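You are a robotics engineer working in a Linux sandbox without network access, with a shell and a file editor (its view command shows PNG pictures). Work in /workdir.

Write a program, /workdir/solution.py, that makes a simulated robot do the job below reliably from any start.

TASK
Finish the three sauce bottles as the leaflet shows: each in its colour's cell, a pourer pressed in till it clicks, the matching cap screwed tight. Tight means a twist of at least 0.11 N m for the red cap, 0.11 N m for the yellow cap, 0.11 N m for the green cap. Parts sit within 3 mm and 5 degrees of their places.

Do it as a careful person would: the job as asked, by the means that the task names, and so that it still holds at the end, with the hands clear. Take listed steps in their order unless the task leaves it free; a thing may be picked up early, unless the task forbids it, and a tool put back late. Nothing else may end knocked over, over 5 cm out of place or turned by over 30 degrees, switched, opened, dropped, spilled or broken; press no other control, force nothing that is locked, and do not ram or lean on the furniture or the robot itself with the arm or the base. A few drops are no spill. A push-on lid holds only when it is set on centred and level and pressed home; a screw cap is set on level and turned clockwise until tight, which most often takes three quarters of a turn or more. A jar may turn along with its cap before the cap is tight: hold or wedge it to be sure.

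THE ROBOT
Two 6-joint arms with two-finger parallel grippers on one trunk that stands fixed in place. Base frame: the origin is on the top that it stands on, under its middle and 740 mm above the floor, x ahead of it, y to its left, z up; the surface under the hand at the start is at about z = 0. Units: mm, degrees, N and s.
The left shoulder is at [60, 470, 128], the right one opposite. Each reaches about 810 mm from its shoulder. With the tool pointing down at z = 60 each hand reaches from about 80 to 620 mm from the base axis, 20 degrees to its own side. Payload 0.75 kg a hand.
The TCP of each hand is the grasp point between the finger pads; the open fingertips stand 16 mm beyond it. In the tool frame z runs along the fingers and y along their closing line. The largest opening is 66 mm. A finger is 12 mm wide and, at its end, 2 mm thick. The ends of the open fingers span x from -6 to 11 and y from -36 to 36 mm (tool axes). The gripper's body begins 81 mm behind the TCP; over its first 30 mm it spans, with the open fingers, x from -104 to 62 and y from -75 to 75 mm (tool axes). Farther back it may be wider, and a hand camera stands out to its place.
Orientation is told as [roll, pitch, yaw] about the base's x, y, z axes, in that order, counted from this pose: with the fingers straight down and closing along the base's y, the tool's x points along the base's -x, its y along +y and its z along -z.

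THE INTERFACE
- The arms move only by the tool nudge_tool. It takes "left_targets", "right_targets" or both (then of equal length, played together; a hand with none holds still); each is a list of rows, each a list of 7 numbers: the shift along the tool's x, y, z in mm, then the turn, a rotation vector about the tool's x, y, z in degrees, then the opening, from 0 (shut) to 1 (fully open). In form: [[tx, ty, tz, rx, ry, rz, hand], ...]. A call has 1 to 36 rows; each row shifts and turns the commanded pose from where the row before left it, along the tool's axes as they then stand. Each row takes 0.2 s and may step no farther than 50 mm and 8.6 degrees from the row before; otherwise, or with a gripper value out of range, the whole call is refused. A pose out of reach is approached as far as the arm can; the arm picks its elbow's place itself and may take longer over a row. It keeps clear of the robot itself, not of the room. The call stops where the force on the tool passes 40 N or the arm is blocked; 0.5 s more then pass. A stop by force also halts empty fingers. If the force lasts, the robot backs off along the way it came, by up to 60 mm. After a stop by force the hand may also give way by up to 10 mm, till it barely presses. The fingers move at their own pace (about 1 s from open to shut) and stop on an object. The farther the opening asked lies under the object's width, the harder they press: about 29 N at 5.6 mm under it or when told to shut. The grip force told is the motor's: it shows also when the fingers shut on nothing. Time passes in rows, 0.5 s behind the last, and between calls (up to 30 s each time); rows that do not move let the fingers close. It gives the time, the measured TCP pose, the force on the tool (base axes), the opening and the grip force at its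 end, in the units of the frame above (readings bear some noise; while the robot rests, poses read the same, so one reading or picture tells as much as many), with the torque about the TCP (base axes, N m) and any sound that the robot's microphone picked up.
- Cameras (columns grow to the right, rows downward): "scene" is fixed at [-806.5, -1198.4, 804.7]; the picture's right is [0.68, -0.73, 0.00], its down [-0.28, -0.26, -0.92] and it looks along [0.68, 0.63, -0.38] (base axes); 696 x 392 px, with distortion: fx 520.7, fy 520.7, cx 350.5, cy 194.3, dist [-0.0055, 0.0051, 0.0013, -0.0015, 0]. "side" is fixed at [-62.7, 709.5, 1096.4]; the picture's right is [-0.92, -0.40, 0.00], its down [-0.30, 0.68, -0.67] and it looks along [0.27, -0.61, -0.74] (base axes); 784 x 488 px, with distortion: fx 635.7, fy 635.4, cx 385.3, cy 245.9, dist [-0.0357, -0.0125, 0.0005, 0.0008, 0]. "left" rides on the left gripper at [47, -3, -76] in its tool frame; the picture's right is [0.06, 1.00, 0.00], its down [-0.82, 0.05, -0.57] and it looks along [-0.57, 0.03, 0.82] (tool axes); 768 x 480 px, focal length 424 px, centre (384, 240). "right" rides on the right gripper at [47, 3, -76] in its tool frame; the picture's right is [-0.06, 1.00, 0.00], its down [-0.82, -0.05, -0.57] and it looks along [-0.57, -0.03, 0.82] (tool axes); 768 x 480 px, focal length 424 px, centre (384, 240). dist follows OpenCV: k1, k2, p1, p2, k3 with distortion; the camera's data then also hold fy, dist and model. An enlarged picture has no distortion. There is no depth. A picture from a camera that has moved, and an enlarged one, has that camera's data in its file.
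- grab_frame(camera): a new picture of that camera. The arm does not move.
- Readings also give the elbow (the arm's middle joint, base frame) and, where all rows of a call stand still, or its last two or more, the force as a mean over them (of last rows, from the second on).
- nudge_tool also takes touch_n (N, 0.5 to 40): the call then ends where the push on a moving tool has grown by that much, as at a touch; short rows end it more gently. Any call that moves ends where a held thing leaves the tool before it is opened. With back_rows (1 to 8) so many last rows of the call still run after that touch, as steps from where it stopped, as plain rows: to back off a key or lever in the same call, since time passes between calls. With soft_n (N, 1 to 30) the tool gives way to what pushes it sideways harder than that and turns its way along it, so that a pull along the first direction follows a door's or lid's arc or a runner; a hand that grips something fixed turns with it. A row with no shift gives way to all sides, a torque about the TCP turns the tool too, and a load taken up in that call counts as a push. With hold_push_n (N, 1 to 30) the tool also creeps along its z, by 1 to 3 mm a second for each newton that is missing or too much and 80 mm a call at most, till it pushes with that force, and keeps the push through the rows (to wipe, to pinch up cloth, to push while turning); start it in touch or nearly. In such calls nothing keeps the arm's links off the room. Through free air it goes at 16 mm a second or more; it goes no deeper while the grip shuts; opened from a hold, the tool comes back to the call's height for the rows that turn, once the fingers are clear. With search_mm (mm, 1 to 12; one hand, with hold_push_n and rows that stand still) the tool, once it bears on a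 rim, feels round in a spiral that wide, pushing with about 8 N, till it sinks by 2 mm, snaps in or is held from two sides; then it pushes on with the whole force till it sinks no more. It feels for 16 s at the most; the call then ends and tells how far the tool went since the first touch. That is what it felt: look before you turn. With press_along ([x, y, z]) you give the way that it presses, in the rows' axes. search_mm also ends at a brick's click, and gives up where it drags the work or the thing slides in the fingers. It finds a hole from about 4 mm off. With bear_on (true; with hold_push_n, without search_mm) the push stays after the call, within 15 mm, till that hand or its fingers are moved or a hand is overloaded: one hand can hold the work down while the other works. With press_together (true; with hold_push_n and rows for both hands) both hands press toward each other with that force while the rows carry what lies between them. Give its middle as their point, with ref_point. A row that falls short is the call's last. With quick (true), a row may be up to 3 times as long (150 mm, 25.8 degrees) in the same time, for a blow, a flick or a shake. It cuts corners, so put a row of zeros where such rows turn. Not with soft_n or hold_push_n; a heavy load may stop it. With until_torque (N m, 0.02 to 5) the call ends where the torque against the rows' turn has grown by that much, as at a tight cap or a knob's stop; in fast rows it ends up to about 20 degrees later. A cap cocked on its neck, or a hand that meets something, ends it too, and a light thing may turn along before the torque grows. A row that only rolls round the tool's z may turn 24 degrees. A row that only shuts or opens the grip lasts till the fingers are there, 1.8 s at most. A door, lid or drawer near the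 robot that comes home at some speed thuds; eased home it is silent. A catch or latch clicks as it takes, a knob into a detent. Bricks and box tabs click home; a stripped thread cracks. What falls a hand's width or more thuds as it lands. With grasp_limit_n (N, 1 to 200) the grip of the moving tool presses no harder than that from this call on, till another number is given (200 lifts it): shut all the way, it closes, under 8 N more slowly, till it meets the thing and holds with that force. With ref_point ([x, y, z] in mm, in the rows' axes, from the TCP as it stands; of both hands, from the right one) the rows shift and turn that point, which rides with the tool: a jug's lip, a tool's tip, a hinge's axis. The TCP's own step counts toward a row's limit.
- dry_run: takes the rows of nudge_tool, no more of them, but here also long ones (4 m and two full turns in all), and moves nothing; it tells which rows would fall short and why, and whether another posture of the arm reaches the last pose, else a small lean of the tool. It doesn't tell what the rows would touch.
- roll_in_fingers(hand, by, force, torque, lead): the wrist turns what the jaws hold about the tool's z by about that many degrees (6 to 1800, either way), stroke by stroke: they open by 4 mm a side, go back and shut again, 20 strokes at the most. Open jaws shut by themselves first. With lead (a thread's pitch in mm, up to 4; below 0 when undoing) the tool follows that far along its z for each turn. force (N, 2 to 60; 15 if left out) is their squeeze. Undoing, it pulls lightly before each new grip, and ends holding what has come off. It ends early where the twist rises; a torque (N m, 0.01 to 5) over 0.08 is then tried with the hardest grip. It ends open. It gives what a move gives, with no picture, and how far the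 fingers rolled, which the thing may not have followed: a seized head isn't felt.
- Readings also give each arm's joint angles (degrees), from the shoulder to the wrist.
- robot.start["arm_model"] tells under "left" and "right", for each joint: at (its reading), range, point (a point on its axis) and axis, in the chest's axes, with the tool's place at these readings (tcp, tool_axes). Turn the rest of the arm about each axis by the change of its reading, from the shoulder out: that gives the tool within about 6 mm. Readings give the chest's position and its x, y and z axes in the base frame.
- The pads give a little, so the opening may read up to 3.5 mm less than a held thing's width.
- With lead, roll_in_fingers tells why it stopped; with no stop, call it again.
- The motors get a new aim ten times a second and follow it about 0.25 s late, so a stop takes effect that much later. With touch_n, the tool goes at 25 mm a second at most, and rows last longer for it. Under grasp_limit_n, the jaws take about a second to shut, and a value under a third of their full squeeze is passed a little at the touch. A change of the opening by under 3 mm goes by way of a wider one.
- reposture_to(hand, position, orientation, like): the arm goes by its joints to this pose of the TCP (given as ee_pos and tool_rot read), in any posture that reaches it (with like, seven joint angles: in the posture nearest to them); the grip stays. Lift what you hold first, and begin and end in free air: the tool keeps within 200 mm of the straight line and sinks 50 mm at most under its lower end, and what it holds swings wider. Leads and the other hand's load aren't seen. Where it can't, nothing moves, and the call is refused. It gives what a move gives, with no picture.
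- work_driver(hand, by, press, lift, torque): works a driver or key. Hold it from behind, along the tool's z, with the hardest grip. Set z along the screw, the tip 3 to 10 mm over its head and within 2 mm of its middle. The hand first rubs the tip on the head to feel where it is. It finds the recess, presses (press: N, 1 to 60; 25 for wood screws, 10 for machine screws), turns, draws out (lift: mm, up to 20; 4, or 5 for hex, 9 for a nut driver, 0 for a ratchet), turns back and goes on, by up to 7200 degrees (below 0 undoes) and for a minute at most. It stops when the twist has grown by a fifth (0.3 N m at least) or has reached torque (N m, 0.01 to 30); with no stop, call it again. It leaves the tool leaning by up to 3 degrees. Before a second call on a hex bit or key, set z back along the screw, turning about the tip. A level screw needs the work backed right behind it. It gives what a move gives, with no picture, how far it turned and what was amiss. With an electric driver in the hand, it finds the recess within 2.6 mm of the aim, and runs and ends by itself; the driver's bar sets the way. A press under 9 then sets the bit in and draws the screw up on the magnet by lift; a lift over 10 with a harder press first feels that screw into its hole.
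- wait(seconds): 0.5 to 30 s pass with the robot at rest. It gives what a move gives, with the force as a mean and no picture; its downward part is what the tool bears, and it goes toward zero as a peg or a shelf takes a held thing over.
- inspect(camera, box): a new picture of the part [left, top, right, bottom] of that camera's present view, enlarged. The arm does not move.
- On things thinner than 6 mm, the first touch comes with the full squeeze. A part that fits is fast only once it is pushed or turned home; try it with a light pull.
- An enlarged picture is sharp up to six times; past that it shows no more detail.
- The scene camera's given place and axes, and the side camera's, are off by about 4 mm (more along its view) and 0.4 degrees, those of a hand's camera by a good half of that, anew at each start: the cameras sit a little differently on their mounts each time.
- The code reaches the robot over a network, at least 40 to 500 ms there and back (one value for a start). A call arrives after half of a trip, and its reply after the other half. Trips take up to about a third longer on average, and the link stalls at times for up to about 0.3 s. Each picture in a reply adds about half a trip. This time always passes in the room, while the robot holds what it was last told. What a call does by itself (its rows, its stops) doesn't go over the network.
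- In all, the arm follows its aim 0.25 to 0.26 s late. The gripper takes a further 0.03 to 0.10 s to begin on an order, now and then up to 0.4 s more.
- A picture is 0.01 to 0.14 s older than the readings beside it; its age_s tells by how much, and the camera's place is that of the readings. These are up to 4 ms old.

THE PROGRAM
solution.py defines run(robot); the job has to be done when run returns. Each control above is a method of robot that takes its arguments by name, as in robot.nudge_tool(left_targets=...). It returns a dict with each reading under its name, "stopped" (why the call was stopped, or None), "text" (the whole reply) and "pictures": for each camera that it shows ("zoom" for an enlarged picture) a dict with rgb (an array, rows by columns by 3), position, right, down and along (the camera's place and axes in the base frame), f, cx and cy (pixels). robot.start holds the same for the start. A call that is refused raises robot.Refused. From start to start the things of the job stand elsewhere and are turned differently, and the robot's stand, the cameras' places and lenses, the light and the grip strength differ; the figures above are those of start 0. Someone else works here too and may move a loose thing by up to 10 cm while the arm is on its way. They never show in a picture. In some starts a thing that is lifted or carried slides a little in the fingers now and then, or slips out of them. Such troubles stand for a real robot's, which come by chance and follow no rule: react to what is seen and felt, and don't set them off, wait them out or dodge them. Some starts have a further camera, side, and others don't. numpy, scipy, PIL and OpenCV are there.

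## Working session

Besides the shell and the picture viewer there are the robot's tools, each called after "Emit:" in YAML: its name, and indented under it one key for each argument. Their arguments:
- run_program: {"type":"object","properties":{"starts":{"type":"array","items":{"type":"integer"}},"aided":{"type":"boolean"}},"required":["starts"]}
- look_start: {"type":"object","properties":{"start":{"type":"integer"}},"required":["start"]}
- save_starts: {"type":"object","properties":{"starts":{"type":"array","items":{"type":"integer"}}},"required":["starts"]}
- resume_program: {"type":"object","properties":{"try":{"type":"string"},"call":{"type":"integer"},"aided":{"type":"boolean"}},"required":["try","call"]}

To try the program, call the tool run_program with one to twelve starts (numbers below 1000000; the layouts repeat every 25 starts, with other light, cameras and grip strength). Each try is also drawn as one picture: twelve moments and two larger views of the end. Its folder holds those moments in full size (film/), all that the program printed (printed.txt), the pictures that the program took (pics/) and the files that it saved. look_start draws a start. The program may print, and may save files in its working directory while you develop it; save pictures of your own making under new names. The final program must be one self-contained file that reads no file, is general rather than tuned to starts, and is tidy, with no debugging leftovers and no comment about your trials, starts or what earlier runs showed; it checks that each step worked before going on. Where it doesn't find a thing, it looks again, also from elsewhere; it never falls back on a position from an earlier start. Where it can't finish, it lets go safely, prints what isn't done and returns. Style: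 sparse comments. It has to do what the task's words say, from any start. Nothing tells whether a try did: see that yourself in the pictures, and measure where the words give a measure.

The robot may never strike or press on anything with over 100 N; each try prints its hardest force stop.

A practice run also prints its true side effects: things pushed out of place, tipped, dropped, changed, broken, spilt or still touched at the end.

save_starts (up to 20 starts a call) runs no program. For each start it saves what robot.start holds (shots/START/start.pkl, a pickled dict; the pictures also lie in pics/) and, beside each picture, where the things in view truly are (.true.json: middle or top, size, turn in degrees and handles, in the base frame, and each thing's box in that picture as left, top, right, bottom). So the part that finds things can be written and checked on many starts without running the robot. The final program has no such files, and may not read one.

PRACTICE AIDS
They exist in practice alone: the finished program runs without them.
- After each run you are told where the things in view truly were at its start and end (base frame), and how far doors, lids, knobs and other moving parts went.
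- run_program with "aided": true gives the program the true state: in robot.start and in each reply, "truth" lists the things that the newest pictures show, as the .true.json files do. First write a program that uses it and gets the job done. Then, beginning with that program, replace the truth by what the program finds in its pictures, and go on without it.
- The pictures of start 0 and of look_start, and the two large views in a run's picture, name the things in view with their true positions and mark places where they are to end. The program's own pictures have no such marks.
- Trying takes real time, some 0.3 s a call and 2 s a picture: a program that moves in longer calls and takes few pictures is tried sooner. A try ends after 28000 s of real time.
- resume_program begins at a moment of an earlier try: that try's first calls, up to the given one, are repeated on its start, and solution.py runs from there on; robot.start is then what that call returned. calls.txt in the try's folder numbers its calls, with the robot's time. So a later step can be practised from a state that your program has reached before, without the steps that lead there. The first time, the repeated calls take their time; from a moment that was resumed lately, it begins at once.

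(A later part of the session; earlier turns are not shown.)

```bash
cd /workdir && cat src/e_parts.py src/f_room.py
```

```text
# ---------------------------------------------------------------- the parts

def lathe(*profile):
    return np.concatenate([ring(r, z) for r, z in profile])


def rounded_box(half, corner, *levels):
    rim = ring(1, 0, 16) @ rz(11.25).T
    return np.concatenate([rim * corner + np.sign(rim) * (half - corner) + UP * z for z in levels])


class Shape:
    """A kind of part, z up from its foot.

    pieces: convex, with their colours (None: the part's own); solids, balls: its bulk at rest and in the hand;
    width, opening: of the fingers on it and before; grips: how far they pass its axis, and how low they reach;
    slant: how far from its axis the hand may come when fitting it; rests: tilts at which it can be let go;
    level: the height of its foot when fitted; entry: how far above that it is still free;
    sure: the share of its edges that must show for it to count as seen.
    """

    def __init__(self, name, height, radius, pieces, solids, balls, width, opening, grips, slant, rests, level, entry,
                 sure):
        self.name, self.height, self.radius, self.pieces, self.solids = name, height, radius, pieces, solids
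        self.width, self.opening, self.grips, self.slant = width, opening, grips, slant
        self.rests, self.level, self.entry, self.sure = rests, level, entry, sure
        self.middle, self.points = UP * height / 2, np.concatenate([points for points, _ in pieces])
        self.balls = np.array([(0, 0, z, r) for z, r in balls], float)

    def solids_at(self, T):
        return [(T @ pose(UP * z), half) for z, half in self.solids]


BOTTLE = Shape('bottle', 112., 21., [(rounded_box(20.8, 3, 1, 80), None), (lathe((10.7, 97), (10.7, 112)), PALE)],
               solids=[(44, (21, 21, 44)), (100, (11.5, 12))], balls=[(20, 29), (45, 29), (70, 29), (103, 14)],
               width=42, opening=60, grips=[(14, 53)], slant=25, rests=(0, 90), level=12.3, entry=38, sure=.36)
POURER = Shape('pourer', 24., 10.2, [(lathe((6, 0), (7.3, 1.5), (7.3, 9)), PALE), (lathe((10.2, 9), (10.2, 11)), PALE),
                                     (lathe((6.5, 11), (6.5, 21.5), (4, 24)), PALE)],
               solids=[(12, (7, 12)), (10, (10.2, 1))], balls=[(11, 12)],
               width=13, opening=27, grips=[(6, 11.8), (3.5, 11.8)], slant=25, rests=(0, 6, 12, 69), level=115.3,
               entry=12, sure=.45)
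CAP = Shape('cap', 35., 15.5, [(lathe((15.3, 0), (15.3, 33), (14, 35)), None)],
            solids=[(17.5, (15.5, 17.5))], balls=[(13, 18), (22, 18)],
            width=31, opening=47, grips=[(12, 7), (8, 13)], slant=5, rests=(0, 7, 14, 90), level=108.8, entry=33, sure=.45)


class Part:
    """A loose part has its pose in the base frame, a fitted one its seat in the caddy's."""

    def __init__(self, room, shape, colour):
        self.room, self.shape, self.colour, self.loose, self.seat = room, shape, colour, None, None

    @property
    def T(self):
        return self.loose if self.seat is None else self.room.caddy @ self.seat

    @property
    def centre(self):
        return apply(self.T, self.shape.middle)

    def __str__(self):
        return f"{COLOURS.get(self.colour, 'white')} {self.shape.name}"


LABEL_AT, LABEL_OUT = rectangle_edges((0, 56.7, 21.2), (16.2, 12.4), (8, 5))
FACES = [rz(90 * k) @ np.array([[0, 0, 1.], [1, 0, 0], [0, 1, 0]]) for k in range(4)]


def label_edges(view, T):
    """Like outline, for the white fields on those faces of a bottle that are turned to the camera."""
    for face in FACES:
        F = T @ pose(R=face)
        P = apply(F, LABEL_AT)
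        if unit(view.T[:3, 3] - P.mean(0)) @ F[:3, 2] > .2:
            out = LABEL_OUT @ F[:3, :3].T
            yield P, *view.normals(P, out @ skew(F[:3, 2]), out), np.full(len(P), PALE)


def outline(view, shape, colour, T):
    """Points of a part's silhouette: their places, pixels, normals and colours."""
    hulls, found = [], []
    for points, own in shape.pieces:
        P = apply(T, points)
        if ((P - view.T[:3, 3]) @ view.T[:3, 2]).min() < 15:
            return None
        xy = view.project(P)
        k = cv2.convexHull(xy.astype(np.float32), returnPoints=False)[:, 0]
        k = np.append(k, k[0])
        sides = xy[k[1:]] - xy[k[:-1]]
        lengths = np.hypot(*sides.T) + 1e-9
        normals = sides[:, ::-1] * [1, -1] / lengths[:, None]
        marks = np.append(0, np.cumsum(lengths))
        n = int(min(max(marks[-1] / 5, 14), 70))
        at = (np.arange(n) + .5) * marks[-1] / n
        i = np.searchsorted(marks, at) - 1
        P = P[k[i]] + ((at - marks[i]) / lengths[i])[:, None] * (P[k[i + 1]] - P[k[i]])
        hulls.append((normals, (normals * xy[k[:-1]]).sum(1)))
        found.append((P, view.project(P), normals[i], np.full(n, colour if own is None else own)))
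    for j, (P, xy, normals, colours) in enumerate(found):
        free = np.ones(len(P), bool)
        for i, (n, c) in enumerate(hulls):
            if i != j:
                free &= ((xy + 2 * normals) @ n.T - c).max(1) > 0
        found[j] = P[free], xy[free], normals[free], colours[free]
    if shape is BOTTLE:
        found += label_edges(view, T)
    return [np.concatenate(column) for column in zip(*found)]


def fit_part(views, part, T, spread, reaches, plain=0., play=.7):
    """Refines a part's pose on its edges.

    spread tells how far the pose may be off (mm and degrees, along the last three columns' axes if it is a matrix);
    all views but the last may be off by play. The share tells how many of the edges were found in their places.
    """
    middle, n = pose(part.shape.middle), len(views)
    start = T = T @ middle
    weak = np.diag(np.r_[np.zeros(6), 1 / .3 ** 2, np.full(2 * n - 2, 1 / play ** 2), 400, 400])
    weak[:6, :6] = np.diag(1 / np.square(spread)) if np.ndim(spread) == 1 else np.linalg.inv(spread @ spread.T)
    extra = np.zeros(2 * n + 1)
    for reach in reaches:
        rows, shown = [], np.zeros(n)
        for k, view in enumerate(views):
            edge = outline(view, part.shape, part.colour, T @ inv(middle))
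            if edge is None:
                continue
            P, xy, normals, colours = edge
            scale = view.f / norm(T[:3, 3] - view.T[:3, 3])
            pixels = int(min(max(reach * scale, 2), 30))
            A = np.zeros((len(P), 2 * n + 10))
            A[:, :6], A[:, 6], A[:, 7 + 2 * k:9 + 2 * k] = view.slopes(P, normals, T[:3, 3]), 1, normals * scale
            xy = xy + normals * (A[:, 6:-3] @ extra)[:, None]
            ok, A[:, -3] = view.borders(xy, normals, colours, pixels, plain)
            A[:, -2:] = max(.25 * pixels, .6), k
            clear = (sample(view.labels, xy + normals * [[[4]], [[-4]]], True) != HIDDEN).all(0)
            clear &= ~view.behind(part.room.caddy, P)
            shown[k] = clear.sum()
            rows.append(A[ok & clear])
        if sum(map(len, rows)) < 10:
            return None
        A = np.concatenate(rows)
        A, (y, width, owner), x = A[:, :-3], A[:, -3:].T, np.zeros(2 * n + 7)
        drift = np.r_[gap(start, T), extra]
        for _ in range(5):
            w = 1 / (1 + ((y - A @ x) / width) ** 2) / (1 + width)
            H = A.T @ (A * w[:, None]) + weak
            x = np.linalg.solve(H, A.T @ (w * y) - weak @ drift)
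        T, extra = moved(T, x), extra + x[6:]
    counts = np.bincount(owner.astype(int), np.exp(-((y - A @ x) / 1.2) ** 2), n)
    return dict(T=T @ inv(middle), share=counts.sum() / (shown.sum() + 10), last=counts[-1] / (shown[-1] + 5))


# ---------------------------------------------------------------- the room

def finger_points():
    levels = [-57, -48, -38, -29, -21, -14, -7, 0, 6, 11, 16]
    sections = zip(levels, np.interp(levels, [-50, -38, -20, 0, 16], [-28, -22, -15, -7, -1.5]),
                   np.interp(levels, [-50, -38, -20, 0, 16], [28, 22, 17, 12, 9]),
                   np.interp(levels, [-48, -40, -20, 0, 16], [45, 27, 18, 9, 2]))
    return np.array([(x, y, z, 0) for z, a, b, thick in sections for x in (a, (a + b) / 2, b) for y in (0, thick)])


FINGER = finger_points()
# Balls (x, y, z, radius) that cover the rail, the two cameras and the wrist.
PALM = np.array([(x, y, -88, 22) for x in (-23, 17) for y in (-63, -32, 0, 32, 63)] +
                [(51, -12, -82, 18), (51, 12, -82, 18), (-96, 0, -116, 33), (-62, 0, -116, 33)] +
                [(0, 0, z, 46) for z in (-130, -165, -200)], float)
LEAFLET_LEAN, CLOTH_TOP = 26., 50.


def hand_balls(opening):
    finger = FINGER + [0, opening / 2, 0, 0]
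    return np.concatenate([finger, finger * [1, -1, 1, 1], PALM])


def solid_distance(points, solids):
    """Signed distance to the nearest of boxes (pose, three half sizes) and cylinders (pose, radius, half height)."""
    frames = np.array([T for T, _ in solids])
    halves = np.array([half if len(half) == 3 else (half[0], np.inf, half[1]) for _, half in solids])
    axes = frames[:, :3, :3].transpose(2, 0, 1)
    x, y, z = abs(axes @ points.reshape(-1, 3).T - (axes * frames[:, :3, 3]).sum(2, keepdims=True))
    x = np.where(np.isinf(halves[:, 1:2]), np.sqrt(x * x + y * y), x)
    x, y, z = x - halves[:, :1], y - halves[:, 1:2], z - halves[:, 2:]
    outside = np.sqrt(np.maximum(x, 0) ** 2 + np.maximum(y, 0) ** 2 + np.maximum(z, 0) ** 2)
    return (outside + np.minimum(np.maximum(np.maximum(x, y), z), 0)).min(0).reshape(points.shape[:-1])


class Room:
    """What is known to stand on the table."""

    def __init__(self):
        self.caddy, self.leaflet, self.cloth, self.seen, self.boards = None, None, None, None, []
        self.parts = [Part(self, shape, colour) for shape in (CAP, BOTTLE) for colour in COLOURS]
        self.parts += [Part(self, POURER, PALE) for _ in COLOURS]

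    def solids(self, skip=()):
        """The leaflet's frame has its origin amid its foot line and x pointing away from the robot."""
        foot, width = (pose([465, 0, 0]), 370) if self.leaflet is None else (self.leaflet, 214)
        found = [(pose([0, 0, 350]), (58, 350)),
                 (foot @ pose(R=ry(LEAFLET_LEAN)) @ pose([60, 0, 130]), (64, width, 172))]
        found += [(pose([55, y, 0]), half) for y in (-470, 470) for half in ((110, 25), (75, 170))] + self.boards
        if self.caddy is not None:
            found.append((self.caddy @ pose(UP * CADDY_TOP / 2), (*CADDY_HALF, CADDY_TOP / 2)))
        for part in self.parts:
            if part.T is not None and part not in skip:
                found += part.shape.solids_at(part.T)
        return found

    def distance(self, points, skip=(), cloth=False):
        """From each point to the nearest thing other than the table; a cloth counts as 8 mm away at the least."""
        d = solid_distance(points, self.solids(skip))
        if cloth and self.cloth is not None:
            d = np.minimum(d, np.maximum(map_at(self.cloth, points), points[..., 2] - CLOTH_TOP) + 8)
        return d

    def clearance(self, arm, qs, opening=None, skip=()):
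        """How near hand, forearm and load come to anything at each set of joint angles.

        With an opening given the hand is at work: then its load, and the table under its fingers, don't count.
        """
        balls = hand_balls(opening or arm.opening)
        if arm.held and not opening:
            load = arm.held.shape.balls
            balls = np.r_[balls, np.c_[apply(arm.hold, load[:, :3]), load[:, 3]]]
        points = []
        for q in qs:
            joints = arm.joint_axes(q)
            forearm = np.linspace(joints[0][2], joints[0][3], 6)[1:5]
            points.append(np.r_[apply(arm.corrected(joints[2], joints) @ arm.fingers, balls[:, :3]), forearm])
        points, radii = np.array(points), np.r_[balls[:, 3], np.full(4, 40)]
        height = np.where(bool(opening) & (radii == 0), np.inf, points[..., 2])
        return (np.minimum(self.distance(points, (*skip, arm.held), True), height) - radii).min(1)

    def leeway(self, arm, qs):
        """By how much a way through joint angles keeps its distance; less is asked of it near its ends."""
        path = [qs[0]]
        for a, b in zip(qs, qs[1:]):
            n = int(abs((b - a) / [2.5, 2.5, 3, 7, 7, 12]).max()) + 1
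            path += [a + (b - a) * (k + 1) / n for k in range(n)]
        tips = np.array([arm.joint_axes(q)[2][:3, 3] for q in path])
        d = self.clearance(arm, path)
        asked = np.minimum(d[0] + .15 * np.linalg.norm(tips - tips[0], axis=1),
                           d[-1] + .15 * np.linalg.norm(tips - tips[-1], axis=1))
        return (d - np.minimum(asked, 24) + 2).min()

    def route(self, arm, goal):
        """Joint angles that lead to goal by the lowest clear way, or None."""
        best = -10, None
        for first, last in ((0, 0), (0, 50), (50, 0), (50, 50), (110, 0), (0, 110), (110, 110), (180, 60),
                            (60, 180), (180, 180), (260, 260)):
            vias = [raised(arm, arm.q, first), raised(arm, goal, last), goal]
            vias = [q for q in vias if q is not None]
            leeway = self.leeway(arm, [arm.q] + vias)
            if leeway >= 0:
                return vias
            best = max(best, (leeway, vias), key=lambda pair: pair[0])
        return best[1]


def raised(arm, q, height):
    """Joint angles with the hand that much higher, drawn in as far as it must be."""
    T = arm.tool_at(q)
    inward = unit((arm.shoulder - T[:3, 3]) * [1, 1, 0])
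    for back in (0, .15, .3, .5, .8) if height else ():
        q = arm.joints_for(shifted(T, (UP + inward * back) * height))
        if q is not None:
            return q
    return None


ATTITUDES = [rz(yaw) @ ry(-tilt) @ rx(roll) @ DOWN for yaw in range(-150, 151, 30)
             for tilt in (-15, 0, 18) for roll in (-20, 0, 20)]
SIGHT = unit([-.4, 0, .92])


def outlooks(arm, point, distance):
    """The reachable postures that show a point from that far, each with its line of sight."""
    facing = rz(heading(point - arm.shoulder))
    for R in ATTITUDES:
        R = facing @ R
        q = arm.joints_for(pose(point - R @ (SIGHT * distance + arm.mount[:3, 3]), R), 6)
        if q is not None:
            yield q, R @ SIGHT


def travel(a, b):
    return abs((a - b) * [1, 1, 1, .6, .6, .4]).max()
```

```bash
cd /workdir && cat src/g_find.py src/h_plan.py
```

```text
# ---------------------------------------------------------------- finding things

STEP = 4.
TABLE_LOW, TABLE_HIGH = np.array([60., -620.]), np.array([680., 620.])


def block(low, high, heights):
    axes = [np.arange(a, b, STEP) for a, b in zip(low, high)]
    return np.stack(np.meshgrid(*axes, heights, indexing='ij'), -1).astype(np.float32)


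def map_at(image, points):
    """Reads a map of the table."""
    cell = np.clip(((points[..., :2] - TABLE_LOW) / STEP).round().astype(int), 0, np.subtract(image.shape, 1))
    return image[cell[..., 0], cell[..., 1]]


def class_shares(views, caddy, points):
    """For each class and point of a block, the share of the pictures that show that class there."""
    counts = np.zeros((8, *points.shape[:3]), np.uint8)
    for view in views:
        ground = points[:, :, 0]
        shown = (np.linalg.norm(ground - view.T[:3, 3], axis=2) < 640) & (view.labels_at(ground) != HIDDEN)
        if shown.any():
            columns = points[shown].reshape(-1, points.shape[2], 3)
            labels = np.full(points.shape[:3], HIDDEN, np.uint8)
            labels[shown] = np.concatenate([np.where(view.behind(caddy, P), HIDDEN, view.labels_at(P))
                                            for P in np.array_split(columns, len(columns) // 4000 + 1)])
            for c in (WOOD, RED, YELLOW, GREEN, PALE, BLUE):
                counts[c] += labels == c
    return counts / np.maximum(counts.sum(0), 2.5, dtype=np.float32)


def find_slab(image, edge, out, allowed):
    """The place on a map of the table where an outline is most plainly brighter inside than outside."""
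    best = -9, None
    for yaw in np.arange(-35, 35, 1.):
        kernel = np.zeros((121, 121), np.float32)
        for d in (-6, -3, 3, 6):
            cells = ((edge + d * out) @ rz(yaw).T / STEP).round().astype(int) + 60
            np.add.at(kernel, (cells[:, 0], cells[:, 1]), -np.sign(d) / (2 * len(edge)))
        scores = cv2.filter2D(image.astype(np.float32), -1, kernel, borderType=cv2.BORDER_REPLICATE) * allowed
        if scores.max() > best[0]:
            at = TABLE_LOW + STEP * np.array(np.unravel_index(scores.argmax(), scores.shape))
            best = scores.max(), pose([*at, 0], rz(yaw))
    return best


def map_table(room, views):
    """Finds the leaflet and the two boards."""
    points = block(TABLE_LOW, TABLE_HIGH, [3.])
    shares, points = class_shares(views, room.caddy, points)[..., 0], points[:, :, 0]
    edge, out = rectangle_edges((30, 0, 0), (30, 210), (4, 40))
    front = out[:, 0] < .5
    score, T = find_slab(shares[PALE], edge[front], out[front], points[..., 0] > 400)
    room.leaflet = T if score > .45 else None
    levels = []
    for view in views:
        xy = view.project(points + UP * 5)
        wood, level = sample(view.labels, xy, True) == WOOD, np.log(sample(view.rgb, xy)[..., 1] + 10.)
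        if wood.sum() > 500:
            levels.append(np.ma.array(level - np.median(level[wood]), mask=~wood))
    level = np.ma.median(np.ma.array(levels), axis=0).filled(0)
    room.boards = []
    for half, side in (((120, 50), 1), ((110, 75), -1)):
        score, T = find_slab(np.clip(level / .25, -.3, 1), *rectangle_edges((0, 0, 0), half, (30, 15)),
                             side * points[..., 1] > 0)
        if score > .4:
            room.boards.append((T, (*half, 10)))
        if score > .4 and side < 0:
            rings = min((apply(T, grid([-77, 0, 77], [y], [0])) for y in (-37, 37)),
                        key=lambda at: map_at(level, at[:, None] + ring(9, 0, 8)).mean())
            room.boards += [(pose(at), (14, 20)) for at in rings]


def map_cloths(room, views):
    """Finds what else covers the table."""
    points = block(TABLE_LOW, TABLE_HIGH, [3.])
    shares, points = class_shares(views, room.caddy, points)[..., 0], points[:, :, 0]
    covered = (shares[WOOD] < .3) & (shares.sum(0) > .3) & (room.distance(points + UP * 15) > 12)
    room.cloth = ndimage.distance_transform_edt(~ndimage.binary_opening(covered, np.ones((7, 7)))) * STEP
    room.seen = shares.sum(0) > .7


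def resting_ways(shape):
    """Ways in which a cap or a pourer may stand or lie."""
    if shape is CAP:
        return [np.eye(3)] + [rz(yaw) @ ry(90) for yaw in range(0, 180, 30)]
    return [np.eye(3), rx(180)] + [rz(yaw) @ ry(90) for yaw in range(0, 360, 45)]


# Spots on a bottle's faces: four on the white field, six on the colour.
SKIN = np.array([[rz(90 * k) @ (21, y, z) for z in (52, 66, 74, 30, 12) for y in (-10, 10)] for k in range(4)])


def skin_scores(views, part, poses):
    """How well a bottle's labels and colour show for each of many poses."""
    P = np.einsum('nij,fkj->nfki', poses[:, :3, :3], SKIN) + poses[:, None, None, :3, 3]
    out = np.einsum('nij,fj->nfi', poses[:, :3, :3], SKIN.mean(1) * [1, 1, 0] / 21)
    hits, seen = np.zeros((2, *P.shape[:3]))
    for view in views:
        sight = view.T[:3, 3] - P[:, :, 0]
        facing = (sight * out).sum(2) > .25 * np.linalg.norm(sight, axis=2)
        labels = view.labels_at(P.reshape(len(P), -1, 3)).reshape(P.shape[:3])
        shown = facing[..., None] & (labels != HIDDEN) & ~view.behind(part.room.caddy, P)
        seen += shown
        hits += shown & (labels == [PALE] * 4 + [part.colour] * 6)
    return np.prod([hits[..., k].sum((1, 2)) / (seen[..., k].sum((1, 2)) + 2)
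                    for k in (slice(0, 4), slice(4, 6), slice(6, 10))], axis=0)


def best_fit(views, part, guesses, reaches):
    """Fits from several starts; upright is given the benefit of the doubt."""
    fits = filter(None, [fit_part(views, part, T, (6, 6, 6, 15, 15, 15), reaches) for T in guesses])
    return max(fits, key=lambda fit: fit['share'] + .04 * (fit['T'][2, 2] > .97), default=None)


class Search:
    """Looks for parts in a block of space."""

    def __init__(self, room, views, low, high):
        self.room, self.views = room, views
        self.points = block(low, high, np.arange(2, 124, STEP))
        self.shares = class_shares(views, room.caddy, self.points)

    def read(self, colour, points):
        cell = ((points - self.points[0, 0, 0]) / STEP).round().astype(int)
        within = ((cell >= 0) & (cell < self.points.shape[:3])).all(-1)
        return (self.shares[colour][tuple(np.moveaxis(cell * within[..., None], -1, 0))] * within).mean(-1)

    def views_of(self, point):
        views = [view for view in self.views if view.labels_at(point[None])[0] != HIDDEN
                 and not view.behind(self.room.caddy, point)]
        return sorted(views, key=lambda view: -norm(view.T[:3, 3] - point))[-6:]

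    def seeds(self, part):
        """Places where the part's colour stands out from what is about it."""
        own, n = self.shares[part.colour], 3 if part.shape is POURER else 5
        peak = ndimage.uniform_filter(own, n) - .7 * ndimage.uniform_filter(own, 2 * n + 5, mode='constant')
        peak[:, :, 23 if part.shape is BOTTLE else 17:] = 0
        tops = (peak == ndimage.maximum_filter(peak, (2 * n + 1, 2 * n + 1, 61))) & (peak > .15)
        spots = self.points[tops].astype(float)
        worth = peak[tops] + .7 * self.read(WOOD, spots[:, None] * [1, 1, 0] + ring(2 * part.shape.radius + 8, 6, 12))
        spots = spots[np.argsort(-worth)]
        return [spot for spot in spots[self.room.distance(spots + UP * 12, [part]) > 1] if len(self.views_of(spot)) > 1]

    def bottle_guesses(self, part, seed):
        """The likeliest ways for a bottle to stand or lie at a seed."""
        core, neck = lathe((13, 10), (13, 34), (13, 78))[::6], lathe((5, 104))[::8]
        around = lathe((12, -9), (33, 10), (33, 45), (33, 76))[::6]
        spots = grid(np.arange(-20, 21, 5), np.arange(-20, 21, 5), (0, 10)) + seed * [1, 1, 0]

        def placings(R, count):
            feet = spots - R[:, 2] * [22, 22, 0] - UP * (BOTTLE.pieces[0][0] @ R[2]).min()
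            inside, top, outside = [feet[:, None] + points @ R.T for points in (core, neck, around)]
            score = self.read(part.colour, inside) + .5 * self.read(PALE, top) - .7 * self.read(part.colour, outside)
            return [pose(foot, R) for foot in feet[np.argsort(-score)[:count]]]

        lying = [ry(tilt) for tilt in (25, 47, 69, 90, 100)] + [ry(90) @ rz(45)]
        lying = np.array([T for yaw in range(0, 360, 12) for R in lying for T in placings(rz(yaw) @ R, 6)])
        likeliest = lying[np.argsort(-skin_scores(self.views_of(seed), part, lying))[:3]]
        return [placings(rz(yaw), 1)[0] for yaw in (0, 30, 60)] + list(likeliest)

    def find(self, part):
        """The pose of a part among the things that are not yet known, or None."""
        best = dict(share=part.shape.sure)
        for seed in self.seeds(part)[:10]:
            if part.shape is BOTTLE:
                guesses = self.bottle_guesses(part, seed)
            else:
                guesses = [pose(seed - R @ part.shape.middle, R) for R in resting_ways(part.shape)]
            views = self.views_of(seed)
            fit = best_fit(views, part, guesses, (8, 5, 3, 2, 1))
            if fit and fit['share'] > best['share']:
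                best = fit if self.room.distance(apply(fit['T'], part.shape.middle), [part]) > 3 else best
            if best['share'] > 1.33 * part.shape.sure:
                break
        return best.get('T')


# ---------------------------------------------------------------- planning

PAD = np.array([(np.interp(z, [-20, 0, 16], edge), 0, z) for z in TIP - np.arange(45.)
                for edge in ([-15, -7, -1.5], [17, 12, 9])])
DIAGONAL, STEP_COST, LYING_COST = 57., 100., 140.
Hold = collections.namedtuple('Hold', 'T slant width opening cost')


def holds(shape):
    """The ways in which a part can sit in the fingers."""
    for slant in np.arange(-112.5, 113, 7.5):
        R = ry(slant) @ DOWN
        for rank, (depth, low) in enumerate(shape.grips):
            pinch = np.array([0 if shape is CAP and not slant else 3.5, 0, TIP - depth])
            pad = (PAD - pinch) @ R
            T = pose(pinch - R[:, 2] * (low - pad[abs(pad[:, 0]) < shape.radius - 1, 2].min()), R)
            yield Hold(T, abs(slant), shape.width, shape.opening, 6 * rank)
            if shape is BOTTLE:
                yield Hold(T @ pose(R=rz(45)), abs(slant), DIAGONAL, FULL_OPEN, 40)


def drawn_back(tool, shape, hold):
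    """The tool's pose, so far back that its fingers are clear of the part."""
    return tool @ pose(-UP * min(TIP - apply(hold, shape.points)[:, 2].min() + 12, 75))


def aligned(tool, hold, T, shape):
    """The tool's pose, turned as little as may be, that brings the part it holds to T."""
    R = (tool @ hold)[:3, :3]
    R = swing(R[:, 2], T[:3, 2]) @ R
    if shape is BOTTLE:
        R = turn(-T[:3, 2] * wrap(heading(T[:3, :3].T @ R[:, 0]), 90)) @ R
    return pose(T[:3, 3], R) @ inv(hold)


def cheapest(costs, judge, limit=np.inf, patience=40):
    """The least sum of a first cost and what judge(index, room left) adds to it, and its index."""
    best, order = None, np.flatnonzero(costs < limit)
    for k in order[np.argsort(costs.flat[order])]:
        k = np.unravel_index(k, costs.shape)
        if costs[k] > limit - 1 or not patience:
            break
        total = costs[k] + judge(k, limit - costs[k])
        patience -= total < np.inf
        if total < limit:
            limit, best = total, k
    return (np.inf, None) if best is None else (limit, best)


def first_costs(arm, tools, opening, spare=3.):
    """What the postures for many tool poses cost; those out of reach or in the table are barred."""
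    tilt = np.degrees(np.arccos(np.clip(-tools[..., 2, 2], -1, 1)))
    ends = (tools[..., 2, 3] + tools[..., 2, :3] @ [3.7, 0, TIP] - 5.3 * abs(tools[..., 2, 0])
            - (opening / 2 + 2) * abs(tools[..., 2, 1]))
    palm = (tools[..., 2, 3:] + tools[..., 2, :3] @ PALM[:, :3].T - PALM[:, 3]).min(-1)
    q, left = arm.rough_joints(tools)
    cost = (tilt ** 2 / 100 + .25 * np.maximum(45 - q[..., 2], 0) + .04 * abs(q[..., 3]) + .02 * abs(q[..., 5])
            + np.maximum(15 - arm.leeway(q), 0))
    return np.where((tilt < 62) & (ends > .5) & (palm > 2.5) & (left > spare) & (arm.leeway(q) > -spare), cost, np.inf)


def spins(step):
    return np.array([pose(R=rz(a)) for a in range(0, 360, step)])


class Plan:
    """Chooses how to take a part and where to bring it: to its place, or to a spot from which it can get there."""

    def __init__(self, room, arms, part, place, beneath):
        self.room, self.arms, self.part, self.place, self.beneath = room, arms, part, place, beneath
        self.shape, self.holds = part.shape, list(holds(part.shape))
        self.spins = spins(90 if self.shape is BOTTLE else 15)
        self.direct = np.array([[self.to_place(arm, hold)[0] for hold in self.holds] for arm in arms])
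        self.prospects = {}

    def strain(self, arm, poses, opening, skip=()):
        """What speaks against passing through poses."""
        qs = [arm.reach(T) for T in poses]
        if any(q is None for q in qs):
            return np.inf
        free = self.room.clearance(arm, qs, opening, (self.part, *skip)).min()
        return max(16 - free, 0) ** 2 / 6 if free > 2.5 else np.inf

    def to_place(self, arm, hold):
        """The cost of fitting the part from this hold, and the tool's pose when it is home."""
        if hold.slant > self.shape.slant or hold.width != self.shape.width:
            return np.inf, None
        tools = self.place @ self.spins @ inv(hold.T)
        if self.shape is CAP:
            q, spare = arm.rough_joints(tools)
            costs = first_costs(arm, tools, hold.opening, -10) + 4 * np.maximum(3 - spare, 0) + .06 * (q[:, 5] + 180)
        else:
            costs = first_costs(arm, pose(UP * self.shape.entry) @ tools, hold.opening) + hold.slant / 2
        ups = [0, self.shape.entry + 15]
        cost, k = cheapest(costs, lambda k, _: self.strain(
            arm, [shifted(tools[k], UP * up) for up in ups] + [drawn_back(tools[k], self.shape, hold.T)],
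            hold.opening, self.beneath))
        return cost, None if k is None else tools[k]

    def grasps(self, T, onward, judge=lambda *_: 0, limit=np.inf):
        """The best grasp of the part at T, given what each arm and hold will cost further on."""
        if self.shape is not BOTTLE:
            T = pose(T[:3, 3], rz(heading(T[:3, 2])) @ ry(angle(T[:3, 2], UP)))
        tools = T @ self.spins[:, None] @ np.array([inv(hold.T) for hold in self.holds])
        openings, own = np.array([(hold.opening, hold.cost) for hold in self.holds]).T
        costs = np.array([first_costs(arm, tools, openings) for arm in self.arms])
        costs += own + onward[:, None] + 60 * tools[..., 2, 1] ** 2

        def judge_grasp(k, room):
            arm, hold, tool = self.arms[k[0]], self.holds[k[2]], tools[k[1:]]
            poses = [tool, drawn_back(tool, self.shape, hold.T), shifted(tool, UP * 25)]
            cost = self.strain(arm, poses, hold.opening)
            return cost + judge(k[0], k[2], room - cost) if cost < room else np.inf

        cost, k = cheapest(costs, judge_grasp, limit)
        return (cost, None, None, None) if k is None else (cost, self.arms[k[0]], self.holds[k[2]], tools[k[1:]])

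    def prospect(self, T):
        """Roughly what it would cost to fit the part from T."""
        slants = np.array([hold.slant for hold in self.holds])
        steps = 1 + np.isinf(self.direct).all(1)[:, None] + (slants > 53) + (slants > 83)
        return self.grasps(T, np.minimum(self.direct, STEP_COST * steps + np.minimum(slants, 53) ** 2 / 100))[0]

    def spots(self):
        """Bare places on the table, what each costs for its want of room, and the prospect of standing there."""
        points = grid(np.arange(110, 471, 10), np.arange(-480, 481, 10), [0])
        free = np.minimum(self.free(points), 85) * map_at(self.room.seen, points)
        chosen = []
        for k in np.argsort(.02 * abs(points[:, 1]) - free):
            near = np.linalg.norm(points[chosen] - points[k], axis=1) < 25 + .2 * abs(points[k, 1])
            if free[k] > self.shape.radius + 16 and not near.any():
                chosen.append(k)
        prospects = [self.prospect(pose(points[k])) for k in chosen]
        return points[chosen], (85 - free[chosen]) ** 2 / 150, np.array(prospects)

    def free(self, points):
        return np.minimum(self.room.distance(points * [1, 1, 0], [self.part]), map_at(self.room.cloth, points))

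    def set_downs(self, arm, hold):
        """The part's poses for all spots and ways to set it down from a hold, and their first costs."""
        spots, costs, prospects = self.spots
        upright = swing(DOWN @ hold.T[:3, 2], UP) @ DOWN @ hold.T[:3, :3]
        tilts = np.array(sorted({sign * rest for rest in self.shape.rests for sign in (-1, 1)}))
        ways = [ry(tilt) @ upright for tilt in tilts]
        ways = [pose(-R @ self.shape.middle * [1, 1, 0] - UP * (self.shape.points @ R[2]).min(), R) for R in ways]
        poses = np.reshape([pose(spot) for spot in spots], (-1, 1, 1, 4, 4)) @ spins(30)[:, None] @ ways
        costs = costs + .01 * np.linalg.norm(spots - self.part.centre, axis=1)
        costs = costs[:, None] + np.where(abs(tilts) > 45, LYING_COST, tilts ** 2 / 12 + prospects[:, None])
        return poses, costs[:, None] + first_costs(arm, poses @ inv(hold.T), hold.opening)

    def to_table(self, arm, hold, limit=np.inf):
        """The cost of setting the part down from this hold and going on from there, and the tool's pose for it."""
        poses, costs = self.set_downs(arm, hold)

        def judge(k, room):
            T, tool, balls = poses[k], poses[k] @ inv(hold.T), self.shape.balls
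            lying, key = T[2, 2] < .7, (k[0], round(heading(T[:3, 2]) / 30) % 12, hold.width)
            if lying and key not in self.prospects:
                tight = (self.free(apply(T, balls[:, :3])) - balls[:, 3]).min() < 12
                self.prospects[key] = np.inf if tight else max(self.prospect(T) - LYING_COST, 0)
            cost = self.prospects[key] if lying else 0
            if cost < room:
                cost += self.strain(arm, [tool, drawn_back(tool, self.shape, hold.T), shifted(tool, UP * 30)], hold.opening)
            return cost

        cost, k = cheapest(costs, judge, limit, 25)
        return cost, None if k is None else poses[k] @ inv(hold.T)

    def choose(self, favourite=None):
        """The best arm, hold and tool pose to take the part with."""
        shunned = np.array([[25 * (favourite not in (None, arm))] for arm in self.arms])
        cost, *grasp = self.grasps(self.part.T, self.direct + shunned)
        if cost < STEP_COST:
            return grasp
        least = np.array([[self.set_downs(arm, hold)[1].min(initial=np.inf) for hold in self.holds] for arm in self.arms])
        known = {}

        def judge(i, j, room):
            if (i, j) not in known:
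                known[i, j] = self.to_table(self.arms[i], self.holds[j], least[i, j] + room + 20)[0] - least[i, j]
            return known[i, j]

        detour, *first = self.grasps(self.part.T, STEP_COST + least + shunned, judge, cost)
        if min(cost, detour) == np.inf:
            raise Trouble('no way to take it')
        return first if detour < cost else grasp


def standing(T):
    """The upright pose on the table that a leaning part drops into."""
    return pose(T[:3, 3] * [1, 1, 0], swing(T[:3, 2], UP) @ T[:3, :3])
```

```bash
cd /workdir && cat src/i_rig.py src/j_job.py
```

```text
# ---------------------------------------------------------------- looking about

SURVEY, HOLLOW = [(330, 430), (210, 170), (420, 170)], .15


def levelled(T):
    """Takes a pose that is all but upright to be so."""
    return pose(T[:3, 3], swing(T[:3, 2], UP) @ T[:3, :3]) if angle(T[:3, 2], UP) < 4.5 else T


def flipped(T, shape):
    return T @ about(shape.middle, rx(180))


def hollowness(view, T):
    """How much darker than its rim the foot of a cap is; None if it doesn't show."""
    rim, inside = apply(T, ring(13.6, 0)), apply(T, lathe((3, 0), (6, 0), (9, 0)))
    if unit(view.T[:3, 3] - T[:3, 3]) @ T[:3, 2] > -.35 or (view.labels_at(rim) == HIDDEN).mean() > .2:
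        return None
    rim, inside = [sample(view.rgb, view.project(P)[None])[0].max(1) + 10. for P in (rim, inside)]
    return float(np.log(np.median(rim) / np.percentile(inside, 30)))


class Rig:
    """Both arms, and what their cameras show."""

    def __init__(self, robot):
        self.robot, self.room, self.clicked, self.surveys = robot, Room(), False, 0
        self.arms = [Arm(side, self, robot.start) for side in ('left', 'right')]
        self.calibration, self.parked = Calibration(self.arms), []

    def call(self, name, **arguments):
        reply = getattr(self.robot, name)(**arguments)
        for arm in self.arms:
            arm.read(reply)
        self.clicked |= bool(re.search('heard:.*(snap|click)', reply['text']))
        return reply

    def move(self, arm, q, **options):
        vias = None if q is None else self.room.route(arm, q)
        if vias is None:
            raise Trouble('no clear way')
        if arm.swing_to(vias, rest=1, **options)['stopped']:
            raise Trouble('stopped on the way')

    def park(self, arm):
        if arm not in self.parked:
            self.move(arm, arm.joints_for(pose([230, -430 * arm.sign, 280], DOWN)), grip=FULL_OPEN)
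            self.parked.append(arm)

    def go(self, arm, q, **options):
        """Takes an arm to joint angles, with the other one out of the way."""
        self.park(self.arms[arm is self.arms[0]])
        self.parked = [other for other in self.parked if other is not arm]
        self.move(arm, q, **options)

    def look(self, arm):
        view = arm.look()
        if arm.held:
            self.watch_hold(arm, view)
        self.watch_caddy(view)
        return view

    def watch_hold(self, arm, view):
        """Measures how the part sits in the fingers, and hides it in the picture."""
        part, axes = arm.held, np.kron(np.eye(2), view.tool[:3, :3])
        fits = [fit_part([view], part, view.tool @ arm.hold, axes * spread, reaches, .5) for spread, reaches in
                (((.8, .4, .6, .4, 1.2, .6), (2, 1.5, 1, 1)), ((3, .4, 6, .4, 10, .6), (8, 6, 4, 3, 2, 1, 1)))]
        kept, slid = [fit['share'] if fit else 0 for fit in fits]
        if max(kept, slid) > .3:
            arm.hold = inv(view.tool) @ fits[int(slid > kept + .12)]['T']
        for points, _ in part.shape.pieces:
            view.hide(cv2.convexHull(view.project(apply(view.tool @ arm.hold, points)).astype(np.float32)))

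    def watch_caddy(self, view):
        """Notes where the picture shows the caddy, and learns the arm's errors from it."""
        found, calibration = spot_caddy(view), self.calibration
        fit = calibration.places and fit_caddy(view, inv(calibration.caddy) @ view.T, (12, 8, 4, 2, 2))
        if found and (not fit or found[1]['count'] > fit['count'] - 5):
            fit = found[1]
            if not calibration.places or calibration.weigh(view, fit)[0] > 40:
                calibration.new_place(found[0])
                calibration.add(view, fit)
            elif not view.arm.held:
                calibration.add(view, fit)
            self.room.caddy = calibration.caddy
            view.place()
        if fit and fit['marks'] >= 24 and fit['share'] > .7:
            surprise, camera = calibration.weigh(view, fit)
            view.over_caddy = camera if surprise < 40 else None

    def caddy_in(self, view):
        """The caddy's pose as it is seen from a view."""
        return self.room.caddy if view.over_caddy is None else view.T @ inv(view.over_caddy)

    def visit(self, arm, point, distance, merit, floor):
        """Takes a picture of a point from the clear posture of most merit; None if there is none."""
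        for scale in (1, 1.3, 1.7):
            options = sorted(outlooks(arm, point, distance * scale), key=lambda option: -merit(*option))
            for q, _ in options:
                if (arm.tool_at(q)[2, 3] > floor and self.room.clearance(arm, [q])[0] > 30
                        and self.room.route(arm, q) is not None):
                    self.go(arm, q, grip=None if arm.held else FULL_OPEN)
                    return self.look(arm)
        return None

    def inspect(self, arm, point, distance, count, floor=0):
        """Pictures of a point from different sides."""
        views = []

        def merit(q, sight):
            apart = min([45] + [angle(sight, point - view.T[:3, 3]) for view in views])
            return apart - .15 * travel(q, arm.q) - max(angle(sight, -UP) - 28, 0)

        for _ in range(count):
            views += filter(None, [self.visit(arm, point, distance, merit, floor)])
        for view in views:
            view.place()
        return views

    def calibrate(self, arm):
        """Looks at the caddy from the postures that tell most about an arm's errors."""
        tried = []

        def merit(q, _):
            apart = min([25] + [travel(q, other) for other in tried])
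            return self.calibration.gain(arm, q) - .02 * travel(q, arm.q) + .3 * apart

        while len(tried) < 4 or len(tried) < 11 and sum(s[0] is arm for s in self.calibration.sightings) < 7:
            self.visit(arm, self.room.caddy[:3, 3] + UP * CADDY_TOP, (300, 250)[len(tried) % 2], merit, 170)
            tried.append(arm.q)

    def survey(self):
        """Looks over the whole table, each time from other places, and finds all that is loose on it."""
        room, views, offset = self.room, [], rz(140 * self.surveys)[:, 0] * 50 * bool(self.surveys)
        for arm in sorted(self.arms, key=lambda arm: abs(arm.tool[1, 3]), reverse=True):
            own = [view for x, y in SURVEY for view in self.inspect(arm, offset + (x, -arm.sign * y, 0), 400, 3, 170)]
            if not self.surveys and len(own) > 3:
                arm.fingers = find_fingers(own)
            views += own
        self.surveys += 1
        if room.caddy is None:
            raise Trouble('the caddy was not found')
        for arm in sorted(self.arms, key=lambda arm: arm in self.parked):
            if sum(s[0] is arm for s in self.calibration.sightings) < 7 or room.seen is None:
                self.calibrate(arm)
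        for view in views:
            view.place()
        map_table(room, views)
        search, loose = Search(room, views, TABLE_LOW, TABLE_HIGH), [part for part in room.parts if part.seat is None]
        for part in loose:
            part.loose = None
        for part in loose:
            part.loose = search.find(part)
        map_cloths(room, views)

    def find_again(self, part, near):
        """Looks for a part about the place where it was lost, and then everywhere."""
        part.loose = part.seat = None
        if near is not None:
            near = np.clip(near * [1, 1, 0], [150, -500, 0], [520, 500, 0])
            views = self.inspect(self.arms[int(near[1] < 0)], near, 340, 4, 150)
            part.loose = Search(self.room, views, near[:2] - 170, near[:2] + 170).find(part)
        if part.loose is None:
            self.survey()
        if part.loose is None:
            raise Trouble('not found')

    def examine(self, arm, part):
        """Measures a loose part from close by; gives the pictures."""
        shape, before = part.shape, part.centre
        views = self.inspect(arm, before + UP * 8, 160 + .7 * shape.height, 3, 100 + before[2])
        guesses = [part.T, flipped(part.T, shape)]
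        if shape is not BOTTLE:
            guesses += [pose(before - R @ shape.middle, R) for R in resting_ways(shape)]
        fit = best_fit(views, part, guesses, (8, 5, 3, 2, 1, 1))
        if not fit or fit['share'] < shape.sure:
            self.find_again(part, before)
            raise Trouble('it is not where it was')
        part.loose = fit['T']
        if shape is CAP:
            part.loose = self.open_end_first(arm, part, views)
        return views

    def open_end_first(self, arm, part, views):
        """A cap's pose, with its foot at the open end."""
        ends = [part.T, flipped(part.T, CAP)]
        for _ in range(3):
            shown = [[h for h in (hollowness(view, T) for view in views) if h is not None] for T in ends]
            if any(shown):
                foot, top = [np.mean(values) if values else HOLLOW for values in shown]
                return ends[int(top > foot)]
            views += filter(None, [self.visit(arm, part.centre, 190, lambda q, sight: abs(sight @ part.T[:3, 2]), 80)])
        raise Trouble('its open end does not show')


# ---------------------------------------------------------------- the job

LEAD, TIGHT = 3.3, .19


class Job(Rig):
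    """Fits the parts one by one; stacks holds what is finished in each cell, from the bottle up."""

    def __init__(self, robot):
        super().__init__(robot)
        self.stacks = {colour: [] for colour in COLOURS}

    def seat(self, shape, colour):
        """Where a part belongs, in the caddy's frame."""
        stack = self.stacks[colour]
        x, y, _ = apply(stack[-1].seat, UP * stack[-1].shape.height) if stack else (CELL_X[colour], 0, 0)
        return pose([x, y, shape.level])

    def plan(self, part, colour):
        return Plan(self.room, self.arms, part, self.room.caddy @ self.seat(part.shape, colour), self.stacks[colour])

    def take(self, arm, part, hold, tool, views):
        """Closes the fingers on a part, after a last look from just before it."""
        shape, way = part.shape, tool[:3, 2]
        self.go(arm, arm.reach(drawn_back(tool, shape, hold.T) @ pose(-UP * 12)), grip=hold.opening)
        views = views + [self.look(arm)]
        for view in views:
            view.place()
        fit = fit_part(views, part, part.T, (2, 2, 2, 3, 3, 3), (3, 2, 1, 1))
        if not fit or fit['last'] < .25:
            raise Trouble('it is not before the fingers')
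        tool = aligned(tool, hold.T, levelled(fit['T']), shape)
        arm.settle(drawn_back(tool, shape, hold.T), .5 + shape.width / 50, 3, way)
        arm.line(tool, 5)
        if norm(gap(arm.tool, tool)[:3]) > 4.5:
            raise Trouble('the fingers did not get round it')
        reached = inv(arm.tool) @ tool
        arm.send([], grip=0, rest=3)
        if not -4 < arm.opening - hold.width < 1.2 + hold.width / 40:
            raise Trouble('the fingers did not close on it as they should')
        arm.held, arm.hold, arm.width = part, shifted(hold.T, reached[:3, 3] * [1, 0, 1]), hold.width

    def let_go(self, arm):
        """Opens the fingers and draws them back."""
        shape, hold = arm.held.shape, arm.hold
        arm.relax()
        arm.held = None
        arm.send([], grip=arm.opening + shape.opening - shape.width, rest=2)
        arm.line(drawn_back(arm.tool, shape, hold), 6)

    def set_down(self, arm, tool):
        """Sets the held part on the table."""
        part = arm.held
        T = tool @ arm.hold
        self.go(arm, arm.reach(shifted(tool, UP * 30)))
        self.look(arm)
        tool = aligned(tool, arm.hold, T, part.shape)
        arm.line(shifted(tool, UP * 6), 6)
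        arm.line(shifted(tool, -UP * 2.5), 1.5, rest=1)
        T = arm.tool @ arm.hold
        part.loose = standing(T) if T[2, 2] > .7 else T
        self.let_go(arm)

    def sight_place(self, part, colour, views):
        """Where the held part must go, by the latest pictures."""
        caddy, stack = self.caddy_in(views[-1]), self.stacks[colour]
        if not stack:
            return None if views[-1].over_caddy is None else caddy @ self.seat(BOTTLE, colour)
        fit = fit_part(views, stack[-1], caddy @ stack[-1].seat, (1, 1, .3, .3, .3, 2), (3, 2, 1, 1))
        if not fit or fit['last'] < .25:
            return None
        place = caddy @ self.seat(part.shape, colour)
        return shifted(place, (apply(fit['T'], UP * stack[-1].shape.height) - place[:3, 3]) * [1, 1, 0])

    def line_up(self, arm, colour, tool):
        """Brings the held part to just over its place; gives the tool's pose for when it is home."""
        part, views, place = arm.held, [], None
        shape, home = part.shape, self.room.caddy @ self.seat(part.shape, colour)
        for height, aside in ((65, 25), (25, 12)):
            self.go(arm, arm.reach(shifted(tool, UP * (shape.entry + height) - tool[:3, 0] * aside), 25))
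            views.append(self.look(arm))
            seen = self.sight_place(part, colour, views)
            place = place if seen is None else seen
        if place is None or norm(gap(home, place)[:3]) > 15:
            raise Trouble('its place is not where it was')
        for _ in range(3):
            hold = arm.hold
            if shape is CAP and (angle(hold[:3, 2], -UP) > 6 or norm(hold[:2, 3]) > 3):
                raise Trouble('it sits askew in the fingers')
            tool = aligned(tool, pose(hold[:3, 3], DOWN) if shape is CAP else hold, place, shape)
            arm.settle(shifted(tool, UP * shape.entry), .6)
            self.look(arm)
            if norm(arm.hold[:3, 3] - hold[:3, 3]) < 1.2:
                return tool
        raise Trouble('it keeps sliding in the fingers')

    def lower(self, arm, tool, height, step=2.):
        """Lowers the tool to a height over a pose; tells by how much it stays above that pose."""
        arm.line(shifted(tool, UP * height), step, rest=1)
        return apply(arm.tool, arm.tip)[2] - apply(tool, arm.tip)[2]

    def enter(self, arm, colour, tool):
        """Gets the held part over the rim of its place."""
        shape = arm.held.shape
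        aim, passed = {BOTTLE: (24, 29), POURER: (3, 6.5), CAP: (8, 13)}[shape]
        for _ in range(3):
            tool = self.line_up(arm, colour, tool)
            if self.lower(arm, tool, aim) < passed or self.lower(arm, tool, aim - 2) < passed:
                return tool
            arm.relax()
            arm.line(shifted(tool, UP * (shape.entry + 15)), 5)
        raise Trouble('it does not go in')

    def press(self, arm):
        """Pushes the held pourer down till it clicks."""
        light = arm.force[2]
        for _ in range(16):
            if self.clicked or arm.force[2] - light > 28:
                break
            if arm.send([shifted(arm.command, -UP * 2.5)], rest=1)['stopped']:
                break
        return self.clicked

    def stroke(self, arm, colour):
        """The angles between which the wrist is free to roll."""
        rolls = np.arange(-165, 166, 10.)
        free = self.room.clearance(arm, [np.r_[arm.q[:5], roll] for roll in rolls], CAP.opening, self.stacks[colour])
        runs = ndimage.label(free > min(7, free.max() - 1))[0]
        return rolls[runs == runs[np.argmin(abs(rolls - arm.q[5]) + 999 * (runs == 0))]][[0, -1]]

    def screw(self, arm, colour):
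        """Turns the held cap, stroke by stroke, till the twist has risen well over that of running it down."""
        arm.send([shifted(arm.command, -UP * d) for d in (2, 4, 6)])
        (low, high), idle, turned = self.stroke(arm, colour), [], 0
        while turned < 1500:
            if arm.q[5] > high - 30:
                arm.send([], grip=CAP.opening - 5, rest=2)
                arm.roll(low - arm.q[5], 8)
                idle.append(-arm.twist)
                arm.send([], grip=0, rest=3)
            before = arm.q[5]
            stopped = arm.roll(min(high - 10 - before, 90), 5, LEAD, until_torque=.1)['stopped']
            turned += max(arm.q[5] - before, 10)
            if not stopped and arm.twist < np.median(idle or [.1]) + .08:
                idle.append(arm.twist)
                continue
            for _ in range(8):
                arm.roll(1.5, 1, rest=1)
                if arm.twist > np.median(idle or [.1]) + TIGHT:
                    return True
        return False

    def fasten(self, arm, colour, tool):
        """Takes the held part home from within the rim, and lets go; tells whether that was felt to work."""
        part = arm.held
        if part.shape is BOTTLE:
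            home = self.lower(arm, tool, -2, 3) < 4
        else:
            home = self.press(arm) if part.shape is POURER else self.screw(arm, colour)
        part.seat = inv(self.room.caddy) @ arm.tool @ arm.hold
        self.let_go(arm)
        self.calibration.new_place(self.room.caddy, 1.5)
        return home

    def check(self, arm, part, colour):
        """Looks whether a part is in its place; gives how far it is off, and the pictures."""
        shape, seat = part.shape, self.seat(part.shape, colour)
        views = self.inspect(arm, apply(self.room.caddy @ seat, UP * shape.height * .8), 170 + shape.height / 3, 3, 165)
        caddy = self.caddy_in(views[-1])
        fits = [fit_part(views, part, caddy @ shifted(seat, UP * up), (2, 2, 4, 3, 3, 5), (5, 3, 2, 1, 1))
                for up in (0, 6, 12)]
        fit = max(filter(None, fits), key=lambda fit: fit['share'], default=None)
        if not fit or fit['share'] < .3:
            self.find_again(part, caddy[:3, 3])
            raise Trouble('it is not in its place')
        part.seat = inv(caddy) @ fit['T']
        return gap(seat, part.seat), views

    def advance(self, part, colour):
        """One grasp: fits a part, or brings it to where the next grasp can. True once it is fitted."""
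        shape = part.shape
        if part.T is None:
            self.find_again(part, None)
        arm = self.plan(part, colour).choose()[0]
        views = self.examine(arm, part)
        plan = self.plan(part, colour)
        taker, hold, tool = plan.choose(arm)
        if taker is not arm:
            return False
        self.take(arm, part, hold, tool, views)
        arm.line(shifted(arm.tool, UP * 30), 5)
        self.look(arm)
        hold = hold._replace(T=arm.hold)
        tool = plan.to_place(arm, hold)[1]
        if tool is None:
            self.put_away(arm, plan, hold)
            return False
        self.clicked = False
        felt = self.fasten(arm, colour, self.enter(arm, colour, tool))
        off, _ = self.check(arm, part, colour)
        return felt and norm(off[:3]) < 3 and norm(off[3:5]) < 5

    def put_away(self, arm, plan, hold):
        tool = plan.to_table(arm, hold)[1]
        if tool is None:
            raise Trouble('no room to set it down')
        self.set_down(arm, tool)

    def finish(self, part, colour):
        for _ in range(6):
            if self.advance(part, colour):
                self.stacks[colour].append(part)
                return True
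        return False

    def next_part(self, shape, colours):
        """Of the parts of a kind that are still to do, the one that looks easiest, and its cell."""
        pairs = [(part, colour) for colour in colours for part in self.room.parts
                 if part.shape is shape and part.colour in (colour, PALE) and part not in sum(self.stacks.values(), [])]
        return min(pairs, key=lambda pair: np.inf if pair[0].T is None else self.plan(*pair).prospect(pair[0].T))

    def work(self):
        self.survey()
        for level, shape in enumerate((BOTTLE, POURER, CAP)):
            colours = [colour for colour, stack in self.stacks.items() if len(stack) == level]
            while colours:
                part, colour = self.next_part(shape, colours)
                self.finish(part, colour)
                colours.remove(colour)
        for arm in self.arms:
            self.park(arm)


def run(robot):
    Job(robot).work()
```

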